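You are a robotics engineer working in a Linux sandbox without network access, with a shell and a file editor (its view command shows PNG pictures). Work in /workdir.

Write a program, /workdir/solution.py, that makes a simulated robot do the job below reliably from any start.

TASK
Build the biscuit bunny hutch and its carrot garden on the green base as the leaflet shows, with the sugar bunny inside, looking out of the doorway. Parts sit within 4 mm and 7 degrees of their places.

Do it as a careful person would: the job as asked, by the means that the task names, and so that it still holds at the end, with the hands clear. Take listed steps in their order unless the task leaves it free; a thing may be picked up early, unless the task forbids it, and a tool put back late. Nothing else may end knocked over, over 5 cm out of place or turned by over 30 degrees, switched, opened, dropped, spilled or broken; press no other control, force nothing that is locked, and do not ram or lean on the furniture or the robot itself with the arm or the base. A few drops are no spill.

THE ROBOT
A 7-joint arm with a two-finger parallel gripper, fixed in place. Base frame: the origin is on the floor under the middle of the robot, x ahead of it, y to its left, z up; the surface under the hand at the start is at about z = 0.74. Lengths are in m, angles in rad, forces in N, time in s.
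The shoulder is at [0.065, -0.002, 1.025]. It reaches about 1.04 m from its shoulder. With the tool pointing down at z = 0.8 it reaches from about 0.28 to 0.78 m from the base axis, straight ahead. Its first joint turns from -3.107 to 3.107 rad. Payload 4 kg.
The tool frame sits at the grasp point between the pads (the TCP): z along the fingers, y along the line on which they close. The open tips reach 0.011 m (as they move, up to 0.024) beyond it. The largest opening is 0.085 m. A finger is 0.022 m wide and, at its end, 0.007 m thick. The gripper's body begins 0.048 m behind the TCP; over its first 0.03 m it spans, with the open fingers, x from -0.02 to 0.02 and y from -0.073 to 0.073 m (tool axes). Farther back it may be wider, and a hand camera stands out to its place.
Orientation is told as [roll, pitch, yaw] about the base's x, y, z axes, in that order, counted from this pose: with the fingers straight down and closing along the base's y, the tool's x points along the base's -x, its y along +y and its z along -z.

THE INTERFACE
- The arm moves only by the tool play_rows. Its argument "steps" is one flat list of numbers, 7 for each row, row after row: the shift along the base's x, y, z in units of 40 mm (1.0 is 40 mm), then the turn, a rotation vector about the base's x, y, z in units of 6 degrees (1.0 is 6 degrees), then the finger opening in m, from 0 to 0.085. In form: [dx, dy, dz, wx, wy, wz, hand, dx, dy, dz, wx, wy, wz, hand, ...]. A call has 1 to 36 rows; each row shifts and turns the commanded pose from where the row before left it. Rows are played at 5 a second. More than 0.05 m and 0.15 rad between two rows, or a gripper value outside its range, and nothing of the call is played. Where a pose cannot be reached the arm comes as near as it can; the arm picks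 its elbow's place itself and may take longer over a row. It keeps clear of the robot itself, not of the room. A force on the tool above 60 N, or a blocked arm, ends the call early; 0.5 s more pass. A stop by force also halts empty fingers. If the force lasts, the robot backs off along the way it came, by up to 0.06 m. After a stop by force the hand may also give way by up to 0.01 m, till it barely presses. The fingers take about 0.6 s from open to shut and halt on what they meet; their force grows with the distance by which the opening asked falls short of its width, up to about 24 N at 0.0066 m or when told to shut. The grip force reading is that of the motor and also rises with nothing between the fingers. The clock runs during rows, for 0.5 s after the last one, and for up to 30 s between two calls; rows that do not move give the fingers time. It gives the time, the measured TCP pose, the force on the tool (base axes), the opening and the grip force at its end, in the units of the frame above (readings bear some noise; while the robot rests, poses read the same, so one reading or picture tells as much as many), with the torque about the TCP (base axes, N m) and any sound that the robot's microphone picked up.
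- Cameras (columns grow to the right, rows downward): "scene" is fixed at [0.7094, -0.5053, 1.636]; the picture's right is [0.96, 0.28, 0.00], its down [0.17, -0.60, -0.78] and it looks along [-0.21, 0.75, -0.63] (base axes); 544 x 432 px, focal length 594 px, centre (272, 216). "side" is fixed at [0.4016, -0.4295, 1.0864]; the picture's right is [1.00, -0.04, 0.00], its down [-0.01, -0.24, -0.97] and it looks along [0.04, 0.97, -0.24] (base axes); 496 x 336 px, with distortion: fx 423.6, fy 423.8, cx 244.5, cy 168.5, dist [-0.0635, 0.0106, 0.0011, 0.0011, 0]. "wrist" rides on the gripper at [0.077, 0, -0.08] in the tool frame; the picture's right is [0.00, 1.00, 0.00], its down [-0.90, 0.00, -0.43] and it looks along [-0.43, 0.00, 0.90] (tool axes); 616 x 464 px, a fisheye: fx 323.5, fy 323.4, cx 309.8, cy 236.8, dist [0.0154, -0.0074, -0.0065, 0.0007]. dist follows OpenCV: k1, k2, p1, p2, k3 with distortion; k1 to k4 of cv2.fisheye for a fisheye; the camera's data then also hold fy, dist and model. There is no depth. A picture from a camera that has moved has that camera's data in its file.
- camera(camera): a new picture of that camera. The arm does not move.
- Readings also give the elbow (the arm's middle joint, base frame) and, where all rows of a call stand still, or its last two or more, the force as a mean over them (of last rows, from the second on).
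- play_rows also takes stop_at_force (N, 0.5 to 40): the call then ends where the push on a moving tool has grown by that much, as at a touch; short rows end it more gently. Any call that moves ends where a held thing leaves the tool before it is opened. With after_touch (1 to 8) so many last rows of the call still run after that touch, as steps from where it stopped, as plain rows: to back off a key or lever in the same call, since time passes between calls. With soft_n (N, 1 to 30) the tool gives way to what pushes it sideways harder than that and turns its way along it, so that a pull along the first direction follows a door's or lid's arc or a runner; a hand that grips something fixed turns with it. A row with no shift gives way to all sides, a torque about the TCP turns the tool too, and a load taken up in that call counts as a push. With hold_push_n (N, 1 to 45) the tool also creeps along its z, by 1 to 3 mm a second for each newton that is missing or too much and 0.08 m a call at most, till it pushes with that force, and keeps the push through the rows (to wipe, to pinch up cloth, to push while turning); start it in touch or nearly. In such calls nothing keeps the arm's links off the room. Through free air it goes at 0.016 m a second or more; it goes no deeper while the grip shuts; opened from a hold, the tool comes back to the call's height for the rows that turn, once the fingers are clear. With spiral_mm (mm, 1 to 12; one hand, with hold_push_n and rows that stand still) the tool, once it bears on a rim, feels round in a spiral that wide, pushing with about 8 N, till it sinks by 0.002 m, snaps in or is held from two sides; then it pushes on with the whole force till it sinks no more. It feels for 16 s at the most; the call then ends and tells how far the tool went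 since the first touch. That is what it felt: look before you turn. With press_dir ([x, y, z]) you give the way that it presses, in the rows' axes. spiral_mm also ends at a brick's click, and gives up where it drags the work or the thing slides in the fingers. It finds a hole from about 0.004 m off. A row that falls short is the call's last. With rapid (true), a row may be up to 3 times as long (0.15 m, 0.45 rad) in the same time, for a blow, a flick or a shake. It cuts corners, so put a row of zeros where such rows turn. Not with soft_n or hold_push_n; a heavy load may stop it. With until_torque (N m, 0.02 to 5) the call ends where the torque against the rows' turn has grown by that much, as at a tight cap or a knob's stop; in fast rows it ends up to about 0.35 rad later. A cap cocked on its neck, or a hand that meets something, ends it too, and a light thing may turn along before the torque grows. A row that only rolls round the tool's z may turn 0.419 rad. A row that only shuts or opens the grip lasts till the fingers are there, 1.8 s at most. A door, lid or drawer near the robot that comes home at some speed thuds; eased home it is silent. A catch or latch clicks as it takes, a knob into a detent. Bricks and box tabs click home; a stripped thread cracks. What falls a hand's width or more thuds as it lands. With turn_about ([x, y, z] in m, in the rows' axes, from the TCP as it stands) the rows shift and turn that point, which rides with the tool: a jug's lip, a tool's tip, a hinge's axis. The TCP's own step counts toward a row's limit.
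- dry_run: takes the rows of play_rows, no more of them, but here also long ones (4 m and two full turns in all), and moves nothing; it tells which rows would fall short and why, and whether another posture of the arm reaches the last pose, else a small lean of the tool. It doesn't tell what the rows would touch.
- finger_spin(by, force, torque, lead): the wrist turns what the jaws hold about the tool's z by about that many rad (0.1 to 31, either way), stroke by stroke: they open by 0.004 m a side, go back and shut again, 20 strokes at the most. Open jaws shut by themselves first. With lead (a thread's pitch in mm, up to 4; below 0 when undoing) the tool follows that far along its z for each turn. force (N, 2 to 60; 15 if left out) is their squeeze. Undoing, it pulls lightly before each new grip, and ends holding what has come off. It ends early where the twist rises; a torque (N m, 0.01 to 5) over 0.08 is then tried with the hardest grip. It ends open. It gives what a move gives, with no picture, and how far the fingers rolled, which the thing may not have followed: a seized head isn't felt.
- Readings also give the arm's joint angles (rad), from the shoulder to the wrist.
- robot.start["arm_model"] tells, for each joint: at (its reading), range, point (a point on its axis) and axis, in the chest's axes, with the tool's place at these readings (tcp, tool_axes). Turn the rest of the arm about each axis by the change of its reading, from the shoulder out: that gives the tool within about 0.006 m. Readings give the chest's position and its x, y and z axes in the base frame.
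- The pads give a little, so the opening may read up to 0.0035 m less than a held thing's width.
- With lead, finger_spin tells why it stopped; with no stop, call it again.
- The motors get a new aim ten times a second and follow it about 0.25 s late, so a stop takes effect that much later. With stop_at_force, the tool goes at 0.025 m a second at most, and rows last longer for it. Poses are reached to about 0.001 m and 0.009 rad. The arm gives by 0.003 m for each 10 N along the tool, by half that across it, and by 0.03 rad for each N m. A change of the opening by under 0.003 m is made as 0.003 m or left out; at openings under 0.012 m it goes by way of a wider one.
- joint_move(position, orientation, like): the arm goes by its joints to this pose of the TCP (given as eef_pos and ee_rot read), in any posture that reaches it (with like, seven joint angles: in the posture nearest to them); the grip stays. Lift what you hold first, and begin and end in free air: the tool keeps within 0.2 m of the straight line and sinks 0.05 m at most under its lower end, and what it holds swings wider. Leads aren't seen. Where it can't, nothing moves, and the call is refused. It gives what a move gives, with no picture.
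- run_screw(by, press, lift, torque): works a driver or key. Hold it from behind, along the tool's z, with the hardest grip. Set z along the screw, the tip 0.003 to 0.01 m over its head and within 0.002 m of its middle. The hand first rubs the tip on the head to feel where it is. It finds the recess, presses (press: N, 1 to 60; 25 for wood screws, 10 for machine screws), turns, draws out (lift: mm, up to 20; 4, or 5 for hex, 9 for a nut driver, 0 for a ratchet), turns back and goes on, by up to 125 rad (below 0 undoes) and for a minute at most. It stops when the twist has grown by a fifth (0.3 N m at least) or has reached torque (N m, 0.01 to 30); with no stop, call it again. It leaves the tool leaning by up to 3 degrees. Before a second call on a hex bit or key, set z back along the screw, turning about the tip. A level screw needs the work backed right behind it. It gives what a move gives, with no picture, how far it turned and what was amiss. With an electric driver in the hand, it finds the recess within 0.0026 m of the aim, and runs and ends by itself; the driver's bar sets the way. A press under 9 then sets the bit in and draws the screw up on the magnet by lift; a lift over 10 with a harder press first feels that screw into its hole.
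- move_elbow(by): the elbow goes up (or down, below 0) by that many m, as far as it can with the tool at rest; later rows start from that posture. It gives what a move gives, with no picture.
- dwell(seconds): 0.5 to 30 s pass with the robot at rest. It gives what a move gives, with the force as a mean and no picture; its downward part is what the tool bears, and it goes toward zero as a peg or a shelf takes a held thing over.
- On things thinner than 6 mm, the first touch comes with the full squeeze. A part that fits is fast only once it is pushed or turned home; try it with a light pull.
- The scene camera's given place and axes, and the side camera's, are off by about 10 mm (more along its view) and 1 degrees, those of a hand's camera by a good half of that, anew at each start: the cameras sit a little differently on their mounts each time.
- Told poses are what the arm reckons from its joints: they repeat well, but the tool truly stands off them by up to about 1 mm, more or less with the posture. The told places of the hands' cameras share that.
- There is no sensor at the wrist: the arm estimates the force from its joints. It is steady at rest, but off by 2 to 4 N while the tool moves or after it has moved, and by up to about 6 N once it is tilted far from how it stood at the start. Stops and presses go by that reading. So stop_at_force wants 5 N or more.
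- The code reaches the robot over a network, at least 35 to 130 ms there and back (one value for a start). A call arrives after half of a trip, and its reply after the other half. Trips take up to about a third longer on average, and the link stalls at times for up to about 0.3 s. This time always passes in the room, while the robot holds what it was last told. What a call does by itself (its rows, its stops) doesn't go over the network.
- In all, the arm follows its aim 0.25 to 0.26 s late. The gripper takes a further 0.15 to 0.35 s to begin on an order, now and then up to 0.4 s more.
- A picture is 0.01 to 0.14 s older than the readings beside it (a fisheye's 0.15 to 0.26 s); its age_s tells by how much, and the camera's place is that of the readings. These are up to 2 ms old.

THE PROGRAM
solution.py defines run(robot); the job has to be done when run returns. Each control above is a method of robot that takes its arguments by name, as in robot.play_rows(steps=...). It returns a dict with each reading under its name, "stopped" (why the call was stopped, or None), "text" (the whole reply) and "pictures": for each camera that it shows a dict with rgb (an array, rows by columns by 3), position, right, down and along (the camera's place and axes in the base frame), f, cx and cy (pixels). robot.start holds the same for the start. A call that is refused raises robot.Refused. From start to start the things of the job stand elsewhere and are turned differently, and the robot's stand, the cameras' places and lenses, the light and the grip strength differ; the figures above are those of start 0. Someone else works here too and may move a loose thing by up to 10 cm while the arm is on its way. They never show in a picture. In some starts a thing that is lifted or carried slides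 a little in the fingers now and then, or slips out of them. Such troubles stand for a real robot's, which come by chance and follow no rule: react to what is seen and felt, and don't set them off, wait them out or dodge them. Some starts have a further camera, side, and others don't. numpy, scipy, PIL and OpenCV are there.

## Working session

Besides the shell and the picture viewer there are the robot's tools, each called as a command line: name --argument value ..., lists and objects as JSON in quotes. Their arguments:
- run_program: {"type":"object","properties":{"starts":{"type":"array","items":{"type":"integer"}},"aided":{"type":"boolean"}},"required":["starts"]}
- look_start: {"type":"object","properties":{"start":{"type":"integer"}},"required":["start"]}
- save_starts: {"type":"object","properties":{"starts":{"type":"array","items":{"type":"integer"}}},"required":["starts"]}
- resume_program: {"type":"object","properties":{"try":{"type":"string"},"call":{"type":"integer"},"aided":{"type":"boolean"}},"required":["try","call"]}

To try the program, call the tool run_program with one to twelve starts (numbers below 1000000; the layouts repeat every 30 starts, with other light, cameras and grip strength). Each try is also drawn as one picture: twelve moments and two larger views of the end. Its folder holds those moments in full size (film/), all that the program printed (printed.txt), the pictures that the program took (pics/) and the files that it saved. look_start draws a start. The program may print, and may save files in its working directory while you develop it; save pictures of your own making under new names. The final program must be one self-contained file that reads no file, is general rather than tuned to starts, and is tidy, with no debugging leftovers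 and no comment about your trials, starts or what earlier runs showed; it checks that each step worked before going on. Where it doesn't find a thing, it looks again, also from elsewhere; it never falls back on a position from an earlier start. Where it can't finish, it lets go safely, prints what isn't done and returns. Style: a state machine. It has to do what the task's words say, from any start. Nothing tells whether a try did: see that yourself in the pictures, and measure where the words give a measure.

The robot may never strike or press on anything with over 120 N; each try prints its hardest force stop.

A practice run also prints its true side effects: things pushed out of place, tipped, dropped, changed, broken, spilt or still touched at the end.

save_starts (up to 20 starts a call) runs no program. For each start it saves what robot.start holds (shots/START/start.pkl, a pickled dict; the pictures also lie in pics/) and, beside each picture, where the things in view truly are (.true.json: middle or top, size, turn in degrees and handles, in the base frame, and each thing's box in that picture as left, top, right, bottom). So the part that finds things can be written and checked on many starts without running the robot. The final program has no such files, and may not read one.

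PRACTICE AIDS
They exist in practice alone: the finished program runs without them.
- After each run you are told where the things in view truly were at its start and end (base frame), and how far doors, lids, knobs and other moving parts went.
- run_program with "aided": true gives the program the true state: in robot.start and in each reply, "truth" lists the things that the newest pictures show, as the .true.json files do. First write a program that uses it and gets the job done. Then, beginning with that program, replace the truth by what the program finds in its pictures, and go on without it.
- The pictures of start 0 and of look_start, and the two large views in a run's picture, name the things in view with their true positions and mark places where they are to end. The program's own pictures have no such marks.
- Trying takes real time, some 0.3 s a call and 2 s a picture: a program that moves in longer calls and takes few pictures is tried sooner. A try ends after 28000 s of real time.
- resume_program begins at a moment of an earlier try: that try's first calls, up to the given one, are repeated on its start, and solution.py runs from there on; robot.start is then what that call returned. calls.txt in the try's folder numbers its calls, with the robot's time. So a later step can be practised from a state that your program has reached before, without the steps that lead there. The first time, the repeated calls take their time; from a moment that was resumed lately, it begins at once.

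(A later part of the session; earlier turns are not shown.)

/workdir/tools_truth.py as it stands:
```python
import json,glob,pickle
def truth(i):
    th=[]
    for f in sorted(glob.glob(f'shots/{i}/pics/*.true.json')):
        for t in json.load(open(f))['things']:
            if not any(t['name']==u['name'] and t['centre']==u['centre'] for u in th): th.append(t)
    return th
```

```bash
cd /workdir && cat dev/wrap.py dev/dv.py dev/ed.py dev/show.sh dev/t30.py dev/t24.py
```

```text
import pickle as _pickle, time as _time, traceback as _tb
_run = run
_LOG = open("dev.txt", "w")
_SNAPS = []
_LIMIT = 99
class _Stop(Exception): pass
np.set_printoptions(linewidth=200, precision=1, suppress=True)
def _note(*a):
    _LOG.write(" ".join(str(x) for x in a) + "\n"); _LOG.flush()
def _r(v): return (np.asarray(v) / MM_DEG).round(1) + 0.0
def _snap(job):
    sc = job.scene
    return dict(call=len(PROXY.calls), state=_state.now, white=job.white, mount=job.mount, tool=job.arm.T, gap=job.arm.gap, grasp=job.grasp,
                base=sc and sc.base, part=sc and job.part in sc.parts and sc.parts.index(job.part), place=job.place and PLACES.index(job.place) if job.place in PLACES else None,
                parts=sc and [(p.kind.name, p.T, PLACES.index(p.place) if p.place in PLACES else None) for p in sc.parts],
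                fixtures=sc and [([k.shape for k in FIXTURE_KINDS].index(s), T) for s, T in sc.fixtures])
def _state(job, state):
    _state.now = state.__name__
    if _state.now == "choose" and sum(p.place is not None for p in job.scene.parts) >= _LIMIT: raise _Stop()
    _SNAPS.append(dict(_snap(job), what="state"))
    _note("%s %s [%d] t%.0f cpu%.0f" % (state.__name__, job.part.kind.name if job.part and state.__name__ == "locate" else "", len(PROXY.calls), PROXY.time, _time.process_time()))
def _true(part, T=None):
    T = part.T if T is None else T
    ts = [t for t in PROXY.truth or [] if t["name"] == part.kind.name]
    if not ts: return ""
    c = part.kind.centre(T); t = min(ts, key=lambda t: length(c - t["centre"]))
    half = 360 if part.kind is BUNNIES else 180
    dy = 0 if part.kind is CARROTS else (heading(T) / DEG - t["yaw"] + half / 2) % half - half / 2
    return "err %s y%.0f t%.0f/%d" % (((c - t["centre"]) / MM).round(0) + 0.0, dy, tilt(T) / DEG, t["tilt"])
def _seen(job, view):
    _SNAPS.append(dict(_snap(job), what="view"))
    if job.load: _note("     held", _true(job.part))
def _off(sc, part, place, goal, angle):
    d = (part.centre - part.kind.centre(goal)) @ sc.base[:3, :3]
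    if length(d) < 0.02: _note("   off %s" % place.name, _r(np.r_[d, angle, 0, 0])[:4])
def _plan(plan):
    c, a, b = plan
    _note("   plan %.1f slant %.0f/%.0f lean %.1f/%.1f open %.0f roll %.1f/%.1f" % (c, 180 - tilt(a.held) / DEG, 180 - tilt(b.held) / DEG, a.lean / DEG, b.lean / DEG, a.opening / MM, posture(a.held)[2], posture(b.held)[2]))
def _confirmed(scene, part, T, share, last):
    _note("   fit %s %.2f %.2f" % (part.kind.name[-6:], share, last), _r(offset(part.T, T)), _true(part, T), "face %.1f" % face_evidence(T[None], part.views)[0] if part.kind is BUNNIES else "")
def _stock(job, views):
    sc = job.scene; truth = PROXY.all
    s = "   stock fix %s" % "".join(str(sum(sh is k.shape for sh, _ in sc.fixtures)) for k in FIXTURE_KINDS)
    for k in PART_KINDS:
        ps = [p for p in sc.parts if p.kind is k]; ts = [t for t in truth.get(k.name, [])]
        s += " %s:%s" % (k.name[-4:], ",".join("%.0f" % (min(length(p.centre - t["centre"]) for t in ts) / MM) if ts else "?" for p in ps if p.place is None))
    _note(s, "door", [round(float(DOORWAY_GABLES.telltale(p.T, views)), 2) for p in sc.parts if p.kind in PANEL_KINDS[:2]])
class _Proxy:
    def __init__(s, robot):
        s.robot, s.start, s.Refused, s.calls = robot, robot.start, robot.Refused, []
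        s.truth, s.time, s.all = robot.start.get("truth"), 0, {}
    def __getattr__(s, name):
        def call(**kw):
            try: reply = getattr(s.robot, name)(**kw)
            except s.robot.Refused as e:
                s.calls.append((name, kw, e.args)); _note("REFUSED", name, e); raise
            slim = dict(reply); slim["pictures"] = {c: {k: v for k, v in p.items() if k != "rgb"} for c, p in (reply.get("pictures") or {}).items()}
            s.calls.append((name, kw, slim)); s.time = reply.get("time", s.time)
            if name == "camera" and reply.get("truth"):
                s.truth = reply["truth"]
                for t in s.truth: s.all.setdefault(t["name"], []).append(t); s.all[t["name"]] = s.all[t["name"]][-60:]
            text = reply.get("text", "")
            if name != "dry_run" and reply.get("stopped") and ("stop_at_force" not in kw or "left" in reply["stopped"]): _note("     STOP", len(s.calls), reply["stopped"][:140])
            elif name != "dry_run" and reply.get("stopped"): _note("     stop", reply["stopped"][:60])
            for l in text.split("\n"):
                if "sound" in l or "heard" in l: _note("     SOUND", l[:120])
            return reply
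        return call
def run(robot):
    global PROXY
    PROXY = _Proxy(robot)
    try: _run(PROXY)
    except _Stop: pass
    except Exception:
        _note(_tb.format_exc()); raise
    finally:
        _pickle.dump(dict(start=robot.start, calls=PROXY.calls, snaps=_SNAPS), open("calls.pkl", "wb"))
import glob,pickle,sys,time,json
for _f in sorted(glob.glob('/workdir/src/[a-y]_*.py')): exec(compile(open(_f).read(),_f,'exec'))
from PIL import Image,ImageDraw
np.set_printoptions(linewidth=200,precision=2,suppress=True)
def loadlog(run,tags=None):
    L=pickle.load(open(f'/workdir/runs/{run}/log.pkl','rb'))
    w=np.median([View(l['pic']).white for l in L[:13] if l['cam']=='wrist'],0)
    V=[]
    for l in L:
        v=View(l['pic'],w,[(fingers(l['gap']),pose(l['R'],l['p']))]) if l['cam']=='wrist' else View(l['pic']); v.tool=pose(l['R'],l['p']) if l['cam']=='wrist' else None; v.tag=l['tag']; v.truth=l['truth']; v.rgb=l['pic']['rgb']; V.append(v)
    return V
def tpose(t,z=None):
    return shift(t['centre'][0],t['centre'][1],t['foot_top_z'][0] if z is None else z)@turn(z=t['yaw']*DEG)
def draw(view,items,others=(),sc=4,pad=14,size=None,gain=1.0,meas=True,full=False):
    O=[Outline(s,T,view,others) for s,T in items]
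    allp=np.vstack([view.project(carry(T,s.corners)) for s,T in items])
    lo=np.maximum(allp.min(0)-pad,0).astype(int); hi=np.minimum(allp.max(0)+pad,view.size).astype(int)
    if full or (hi<=lo+4).any(): lo=np.array([0,0]);hi=view.size
    if size: sc=size/max(hi-lo)
    im=Image.fromarray(np.clip(view.image*210*gain,0,255).astype(np.uint8)).crop((*lo,*hi)).resize(tuple(((hi-lo)*sc).astype(int)),Image.BICUBIC); d=ImageDraw.Draw(im)
    for o in O:
        if not len(o.span): continue
        uv=(view.project(o.points)-lo+0.5)*sc; m,s=o.measure(2)
        for (x,y),mm,ss in zip(uv,m,s):
            d.rectangle([x-.8,y-.8,x+.8,y+.8],fill=(0,255,255) if (ss>0.3 and abs(mm)<1.3) or not meas else (0,0,255))
    return im
def tile(ims,f,cols=3):
    w=max(i.size[0] for i in ims);h=max(i.size[1] for i in ims);W=Image.new('RGB',(w*cols,h*((len(ims)+cols-1)//cols)))
    for j,im in enumerate(ims): W.paste(im,((j%cols)*w,(j//cols)*h))
    W.save('/workdir/view/'+f)
def calibrated(run,n=13):
    V=loadlog(run); t=[t for t in V[0].truth if t['name']=='garden base'][0]; T,M=calibrate(tpose(t),V[:n])
    for v in V[n:]:
        if v.tool is not None: v.T=v.told@M
    return V,T,M
def rect(view,T,xr,yr,res=0.12,grid=10,y=0,gain=1.0,plane='xz'):
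    xs=np.arange(xr[0],xr[1],res); ys=np.arange(yr[1],yr[0],-res); X,Y=np.meshgrid(xs,ys)
    P=np.stack([X,0*X+y,Y] if plane=='xz' else [X,Y,0*X+y],-1)*MM; uv=view.project(carry(T,P)).astype(np.float32)
    im=cv2.remap(view.rgb,uv[...,0],uv[...,1],cv2.INTER_CUBIC); im=Image.fromarray(np.clip(im*1.5*gain,0,255).astype(np.uint8)); d=ImageDraw.Draw(im)
    for x in np.arange(np.ceil(xr[0]/grid),xr[1]/grid)*grid:
        d.text(((x-xr[0])/res-6,0),'%d'%x,fill=(255,255,0))
        for y in np.arange(np.ceil(yr[0]/grid),yr[1]/grid)*grid:
            a,b=(x-xr[0])/res,(yr[1]-y)/res; d.line([a-2,b,a+2,b],fill=(0,255,255)); d.line([a,b-2,a,b+2],fill=(0,255,255))
    for y in np.arange(np.ceil(yr[0]/grid),yr[1]/grid)*grid: d.text((0,(yr[1]-y)/res-5),'%d'%y,fill=(255,255,0))
    return im
def tf(V,name):
    out=[]
    for v in V:
        for t in (v.truth or []):
            if t['name']==name and not any(t['centre']==u['centre'] for u in out): out.append(t)
    return out
SC=np.array([MM,MM,MM,DEG,DEG,DEG])
def rundir(run):
    return run if run.startswith('/') else sorted(glob.glob(f'/workdir/runs/*{run}'))[-1]
def tool_of(r): return pose(Rotation.from_euler("xyz", r["ee_rot"]).as_matrix(), r["eef_pos"]) @ DOWN
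def loadcalls(run):
    d=rundir(run); L=pickle.load(open(d+'/calls.pkl','rb')); out=[]; last=L['start']; n=0
    for name,kw,r in L['calls']:
        if not isinstance(r,dict): continue
        if 'eef_pos' in r: last=r
        if name=='camera':
            for c,p in r['pictures'].items(): out.append((c,p,tool_of(last),last['finger_gap'],r.get('truth')))
    files={c:sorted(glob.glob(d+f'/pics/*_{c}.png'),key=lambda f:int(f.split('/')[-1].split('_')[0]))[1:] for c in ('wrist','scene','side')}
    res=[]
    for c,p,tool,gap,truth in out:
        f=files[c].pop(0); res.append(dict(cam=c,pic=p,file=f,tool=tool,gap=gap,truth=truth,n=int(f.split('/')[-1].split('_')[0])))
    return L,res
def mkview(l,white=None):
    p=dict(l['pic']); p['rgb']=np.array(Image.open(l['file']).convert('RGB'))
    v=View(p,white,[(fingers(l['gap']),l['tool'])]) if l['cam']=='wrist' else View(p)
    v.tool=l['tool'] if l['cam']=='wrist' else None; v.gap=l['gap']
    v.truth=l['truth']; v.rgb=p['rgb']; v.n=l['n']; return v
def survey(run,n=12):
    L,P=loadcalls(run); P=[p for p in P if p['cam']=='wrist'][:n]
    w=np.median([mkview(p).white for p in P],0); V=[mkview(p,w) for p in P]
    truth=L['start']['truth']; t=[t for t in truth if t['name']=='garden base'][0]
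    B,M=calibrate(tpose(t),V); return V,B,M,truth
SHAPES={'garden base':BASE,'window gable':WINDOW_GABLE,'doorway gable':DOORWAY_GABLE,'biscuit wall':WALL,'sugar fence':FENCE,'marzipan carrot':CARROT,'biscuit roof':ROOF,'wafer roll':ROLL,'sugar bunny':BUNNY}
def truth_pose(t):
    if t['name']=='wafer roll': return shift(*t['centre'])@turn(z=t['yaw']*DEG)@turn(x=90*DEG)
    return tpose(t)
def anysurvey(run):
    import os
    if os.path.exists(rundir(run)+'/calls.pkl'): return survey(run)
    V,B,M=calibrated(rundir(run).split('/')[-1]); return V[:13],B,M,V[0].truth
RUNS=['start%d'%i for i in range(100,110)]
OLD=['008_start0','008_start7','008_start9','008_start13','009_start5','009_start14']
KD={k.name:k for k in PART_KINDS}
class Run:
    def __init__(s,run):
        s.dir=rundir(run); s.L,s.P=loadcalls(run); s.snaps=s.L['snaps']
        cams=[i+1 for i,c in enumerate(s.L['calls']) if c[0]=='camera']; s.pic=dict(zip(cams,s.P))
        s.views=[x for x in s.snaps if x['what']=='view']; s.last=s.snaps[-1]
    def view(s,x):
        v=mkview(s.pic[x['call']],s.last['white']); v.T=v.told@s.last['mount']; v.snap=x; return v
    def scene(s,x):
        sc=Scene(x['base']); sc.fixtures=[(FIXTURE_KINDS[i].shape,T) for i,T in x['fixtures']]
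        for n,T,pl in x['parts']:
            p=Part(KD[n],T); p.place=None if pl is None else PLACES[pl]; sc.parts.append(p)
        return sc
    def held(s,x): return x['parts'][x['part']] if x['grasp'] is not None else None
def surveys(R):
    out=[];cur=None
    for x in R.snaps:
        if x['what']=='state':
            if cur: out.append((cur,x))
            cur=[] if x['state']=='survey' else None
        elif cur is not None: cur.append(x)
    return [([R.view(x) for x in xs],after) for xs,after in out]
import glob
def sub(f,a,b,n=1):
    f=glob.glob('/workdir/src/%s_*.py'%f)[0] if len(f)==1 else f
    s=open(f).read(); assert s.count(a)>=1,(f,a); assert n==0 or s.count(a)==1,('many',f,a); open(f,'w').write(s.replace(a,b))
def between(f,a,b,new):
    f=glob.glob('/workdir/src/%s_*.py'%f)[0] if len(f)==1 else f
    s=open(f).read(); i=s.index(a); j=s.index(b,i+1) if b else len(s); open(f,'w').write(s[:i]+new+s[j:])
#!/bin/sh
# show.sh run pattern before after
sed -e 's/  */ /g' -e 's/ cpu[0-9]*//' -e 's/\[ /[/g' -e 's/\. / /g' -e 's/\.\]/]/g' -e 's/stopped in row//' /workdir/runs/*$1/dev.txt | grep -m${5:-1} -B${3:-12} -A${4:-12} -E "$2" | cut -c1-125 | awk '/^ /{printf "%s |", $0; next}{printf "\n%s:", $0}'; echo
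exec(open('/workdir/dev/dv.py').read())
sys.path.insert(0,'/workdir'); from tools_truth import truth as TR
def truth_scene(i):
    tr=TR(i); B=tpose([t for t in tr if t['name']=='garden base'][0]); sc=Scene(B)
    for t in tr:
        if t['name'] in KD:
            T=truth_pose(t); k=KD[t['name']]
            if t['tilt']>20:
                T=shift(*t['centre'])@turn(z=(t['yaw'])*DEG)@turn(x=t['tilt']*DEG)@shift(*-k.shape.middle)
            sc.parts.append(Part(k,T))
    g=[p for p in sc.parts if p.kind is WINDOW_GABLES][0].T; f=[p for p in sc.parts if p.kind is FENCES][0].T
    sc.fixtures=[(LEAFLET,B@shift(.01,.09)),(FIXTURE_KINDS[1].shape,g@shift(0,-.075,-.004)),(FIXTURE_KINDS[2].shape,f@shift(0,-.083,-.004)),(FIXTURE_KINDS[3].shape,B@shift(0,-.148,0))]+[(BOTTLE,B@shift(u,v)) for u,v in((.443,.026),(.443,-.093))]
    return sc
def route(sc,p,pl):
    s=''
    for hop in range(4):
        a,to=plan_route(sc,p,pl)
        if a is None: return s+'NONE'
        b,c=Stop(sc,p,to).stance(a.grasp)
        if to is not pl or a.cost+c>2 or hop: s+='>%s%d/%d'%('' if to is pl else to.name[-2:],180-tilt(a.held)/DEG+.5,180-tilt(b.held)/DEG+.5)+('l%d'%(max(a.lean,b.lean)/DEG+.5) if a.lean or b.lean else '')
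        p.T=sc.goal(to)
        if to is pl: return s
    return s+'LOOP'
if __name__=='__main__':
  for i in map(int,sys.argv[1:]) if sys.argv[1:] else range(30):
    sc=truth_scene(i); s='%2d '%i; t0=time.time()
    for pl in PLACES:
        p=[p for p in sc.parts if p.kind is pl.kind and not p.place][0]; r=route(sc,p,pl)
        if r: s+='%s%s '%(pl.kind.name[-4:],r)
        p.T=sc.goal(pl); p.place=pl
    print(s,'%.0fs'%(time.time()-t0),flush=True)
exec(open('/workdir/dev/dv.py').read())
import builtins; _note=lambda *a:None; _r=lambda v:v
for run in (sys.argv[1:] or RUNS+OLD):
    V,B,M,truth=anysurvey(run); V=[v for v in V if v.tool is not None]
    t0=time.time(); sc=Scene(B); logs={}; _rec=recognise
    def recognise(vol,k,*a):
        F=_rec(vol,k,*a); logs[k]=recognise.log; return F
    sc.take_stock(V); recognise=_rec
    s=run[-8:]+' '+''.join(str(sum(sh is k.shape for sh,_ in sc.fixtures)) for k in FIXTURE_KINDS)
    for k in PART_KINDS:
        F=[p.T for p in sc.parts if p.kind is k]; ts=[t for t in truth if t['name']==k.name]; q=''; bad=k is BUNNIES
        for t in ts:
            d=[length(k.centre(T)-t['centre']) for T in F]
            if not d or min(d)>.006: q+=' MISS'; bad=True; continue
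            T=F[np.argmin(d)]; a=[a for a,P,_ in logs[k] if P is T][0]; q+=' %d:%.0f'%(a*100,min(d)/MM)
        f=[a for a,T,_ in logs[k] if min(length(k.centre(T)-t['centre']) for t in ts)>.025]
        if f: q+=' f%d'%(f[0]*100)
        if bad: s+=' '+k.name[:3]+k.name[-4:]+q
    print(s,'%.0fs'%(time.time()-t0),flush=True)
```

View /workdir/start0/pics/000_scene.png

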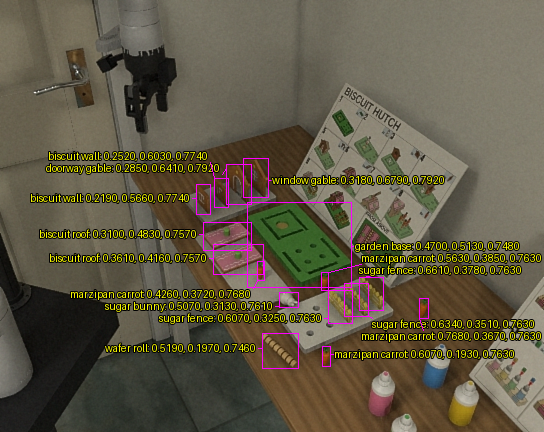

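```bash
cd /workdir && ls runs | tail -22; ls runs/015_start121; python dev/lay.py | cut -c1-200 | head -32; cat dev/lay.py
```

```text
013_start11
013_start12
013_start13
013_start14
013_start5
014_start12
014_start13
015_start121
015_start123
015_start126
015_start128
015_start135
015_start136
015_start137
015_start138
015_start139
015_start142
015_start144
015_start146
016_start121
017_start121
018_start121
calls.pkl
calls.txt
dev.txt
film
film.png
pics
printed.txt
solution.py
 0 b(0.47,0.51,-45) G(-224,9,4) F(230,39,0) R(-91,-134,-176) R(-8,-145,2) W(258,-188,-78) B(167,-115,94 t63) C(156,-24) C(313,107) C(68,-130) C(323,-129) 
 1 b(0.40,0.58,-45) G(-268,24,7) F(236,50,-5) R(-107,-192,-82) R(-15,-149,0) W(74,-227,104) B(-248,-188,163) C(237,-206) C(88,-111) C(349,24) C(350,-52) 
 2 b(0.47,0.51,-45) G(-224,24,-8) F(248,53,-3) R(-99,-150,0) R(-14,-149,0) W(243,-197,138) B(108,-197,12) C(115,-109) C(302,-87) C(161,-148) C(324,79 t90) 
 3 b(0.40,0.51,-45) G(-215,-9,-4) F(229,38,0) R(-94,-150,0) R(25,-132,121) W(167,-194,77 t4) B(275,-202,21) C(370,0) C(318,74) C(91,-229) C(151,19) 
 4 b(0.51,0.48,-45) G(-238,12,-9) F(229,40,0) R(-104,-135,-2) R(-19,-138,-2) W(20,-226,-99) B(168,-202,116) C(300,113) C(159,-70) C(33,-154) C(376,45) 
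 5 b(0.38,0.52,-45) G(-251,2,-2) F(231,35,5) R(-80,-137,0) R(4,-137,0) W(70,-137,0) B(220,-195,-154) C(350,-129) C(335,65) C(287,169) C(149,-218) 
 6 b(0.47,0.50,-40) G(-237,57,-12) F(220,26,-5) R(-125,-133,-5) R(-40,-176,-28) W(64,-220,58 t8) B(-232,-177,68) C(173,-211) C(278,-22) C(63,-136) C(299,-108) 
 7 b(0.42,0.49,-46) G(-239,2,-6) F(271,25,0) R(-72,-162,2) R(12,-159,2) W(89,-171,3) B(202,-118,-61 t73) C(374,-39) C(401,-4) C(378,-83) C(208,-67) 
 8 b(0.55,0.23,-90) G(-243,23,4) F(230,39,0) R(-107,-150,28) R(-13,-163,1) W(-231,-182,-87) B(302,153,15) C(69,-157) C(337,-46) C(149,-61) C(225,-190) 
 9 b(0.43,0.55,-45) G(-233,12,-10) F(232,23,-5) R(-115,-135,-9) R(-4,-188,147) W(162,-217,122) B(122,-119,21) C(77,-79 t58) C(246,-210) C(325,-82) C(255,168) 
10 b(0.45,0.46,-48) G(-269,4,16) F(222,43,1) R(-110,-153,3) R(-25,-149,3) W(42,-145,3) B(176,-213,-65) C(109,-144) C(319,-183) C(31,-229) C(165,-170) 
11 b(0.35,0.56,-48) G(-214,-47,-21) F(236,58,3) R(-88,-171,169) R(12,-145,3) W(80,-142,3) B(369,-87,-81) C(188,-167) C(302,-173) C(329,51) C(226,-148) 
12 b(0.45,0.53,-45) G(-219,0,0) F(252,40,0) R(-74,-166,4) R(10,-160,4) W(98,-182,15) B(151,-120,110) C(155,-63) C(310,-171) C(302,114) C(379,-10) 
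13 b(0.40,0.51,-45) G(-249,34,3) F(229,38,0) R(-158,-203,98 t4) R(-14,-150,0) W(-118,-114,-57) B(173,-195,-147) C(161,-55) C(331,-142) C(219,-197) C(337,80) 
14 b(0.43,0.48,-45) G(-237,-12,1) F(207,44,3) R(-113,-172,19) R(-15,-149,0) W(84,-123,178) B(171,-197,-70) C(113,-217) C(250,-209) C(363,15) C(321,40) 
15 b(0.39,0.44,-46) G(-262,32,3) F(239,52,1) R(-102,-146,3) R(-17,-141,3) W(363,-144,104) B(43,-183,-126) C(337,-4) C(166,-183) C(160,-66) C(277,-198) 
16 b(0.54,0.51,-46) G(-286,-22,24) F(219,31,1) R(-106,-146,2) R(-21,-143,2) W(-51,-222,-85) B(112,-222,-132) C(238,-203) C(388,-110) C(283,87) C(331,-3) 
17 b(0.47,0.51,-45) G(-260,24,2) F(232,33,28) R(-43,-212,-90 t8) R(25,-114,80) W(118,-188,84) B(-259,-191,-135) C(29,-213) C(101,-98) C(46,-182) C(272,-207) 
18 b(0.36,0.55,-43) G(-271,-1,21) F(235,36,-2) R(-101,-142,-2) R(-16,-145,-2) W(51,-147,-2) B(281,-193,84) C(320,-14) C(93,-231) C(285,91) C(163,-11) 
19 b(0.36,0.62,-45) G(-234,-50,0) F(230,39,0) R(-98,-141,-1) R(-14,-142,-1) W(105,-94,83) B(72,-137,166) C(354,-31) C(41,-226) C(179,-209) C(255,-202) 
20 b(0.69,0.18,-90) G(-306,-23,33) F(225,46,-5) R(-108,-149,1) R(-23,-147,1) W(47,-181,24) B(48,-105,-122) C(352,-51) C(-26,-230) C(247,-219) C(330,-174) 
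21 b(0.44,0.46,-49) G(-238,27,2) F(210,57,4) R(-97,-164,5) R(-13,-155,5) W(-190,-208,-121) B(232,-190,17) C(134,-177) C(327,107) C(270,-182) C(152,-89 t60) 
22 b(0.43,0.48,-48) G(-217,-4,-17) F(229,27,5) R(-91,-153,3) R(-6,-149,3) W(61,-145,3) B(145,-189,-127) C(347,-87) C(257,205) C(199,-204) C(372,11) 
23 b(0.46,0.52,-46) G(-248,13,-8) F(252,59,-1) R(-127,-183,175) R(-10,-155,-4) W(57,-160,-4) B(115,-193,-64) C(161,-33) C(155,55) C(338,-136) C(288,-138) 
24 b(0.42,0.47,-46) G(-251,24,-8) F(218,42,1) R(-105,-194,80 t8) R(-8,-138,1) W(102,-164,59) B(347,-42,-172) C(251,-200) C(263,184) C(335,-119) C(291,93) 
25 b(0.42,0.49,-43) G(-223,22,-5) F(269,6,-3) R(-103,-152,-5) R(-18,-159,-5) W(72,-185,85) B(103,-126,-175) C(403,-70) C(205,-47) C(289,69) C(155,1) 
26 b(0.48,0.50,-49) G(-240,8,-25) F(215,40,3) R(-238,-223,-81) R(3,-164,96) W(-111,-186,-179) B(364,-7,130) C(348,-132) C(338,-78) C(90,-168) C(172,-184) 
27 b(0.35,0.55,-48) G(-261,-18,3) F(237,62,3) R(-82,-145,3) R(2,-140,3) W(186,-186,-112 t4) B(98,-165,142) C(331,-76) C(281,154) C(309,-172) C(101,-215) 
28 b(0.31,0.59,-43) G(-260,29,7) F(239,0,-5) R(-85,-135,-2) R(0,-138,-2) W(66,-140,-2) B(399,-111,-47) C(114,-121) C(70,-218) C(317,-114) C(374,7) 
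29 b(0.39,0.52,-45) G(-214,-13,-39) F(243,36,0) R(-86,-152,0) R(-1,-152,0) W(-186,-220,101) B(228,-208,73) C(63,-90) C(246,108) C(161,-127) C(336,84) 
import sys; sys.path.insert(0,'/workdir')
from tools_truth import truth
import numpy as np
for i in range(30):
    T=truth(i); b=[t for t in T if t['name']=='garden base'][0]; c=np.array(b['centre'][:2]); y=np.radians(b['yaw']); R=np.array([[np.cos(y),np.sin(y)],[-np.sin(y),np.cos(y)]])
    s='%2d b(%.2f,%.2f,%d) '%(i,*c,b['yaw'])
    for n,k in [('window gable','G'),('sugar fence','F'),('biscuit roof','R'),('wafer roll','W'),('sugar bunny','B'),('marzipan carrot','C')]:
        ts=[t for t in T if t['name']==n]
        if k=='F': ts=ts[:1]
        for t in ts:
            u,v=R@(np.array(t['centre'][:2])-c)*1000
            s+='%s(%d,%d%s%s) '%(k,u,v,'' if k=='C' else ',%d'%((t['yaw']-b['yaw']+180)%360-180),' t%d'%t['tilt'] if t['tilt']>2 else '')
    print(s)
```

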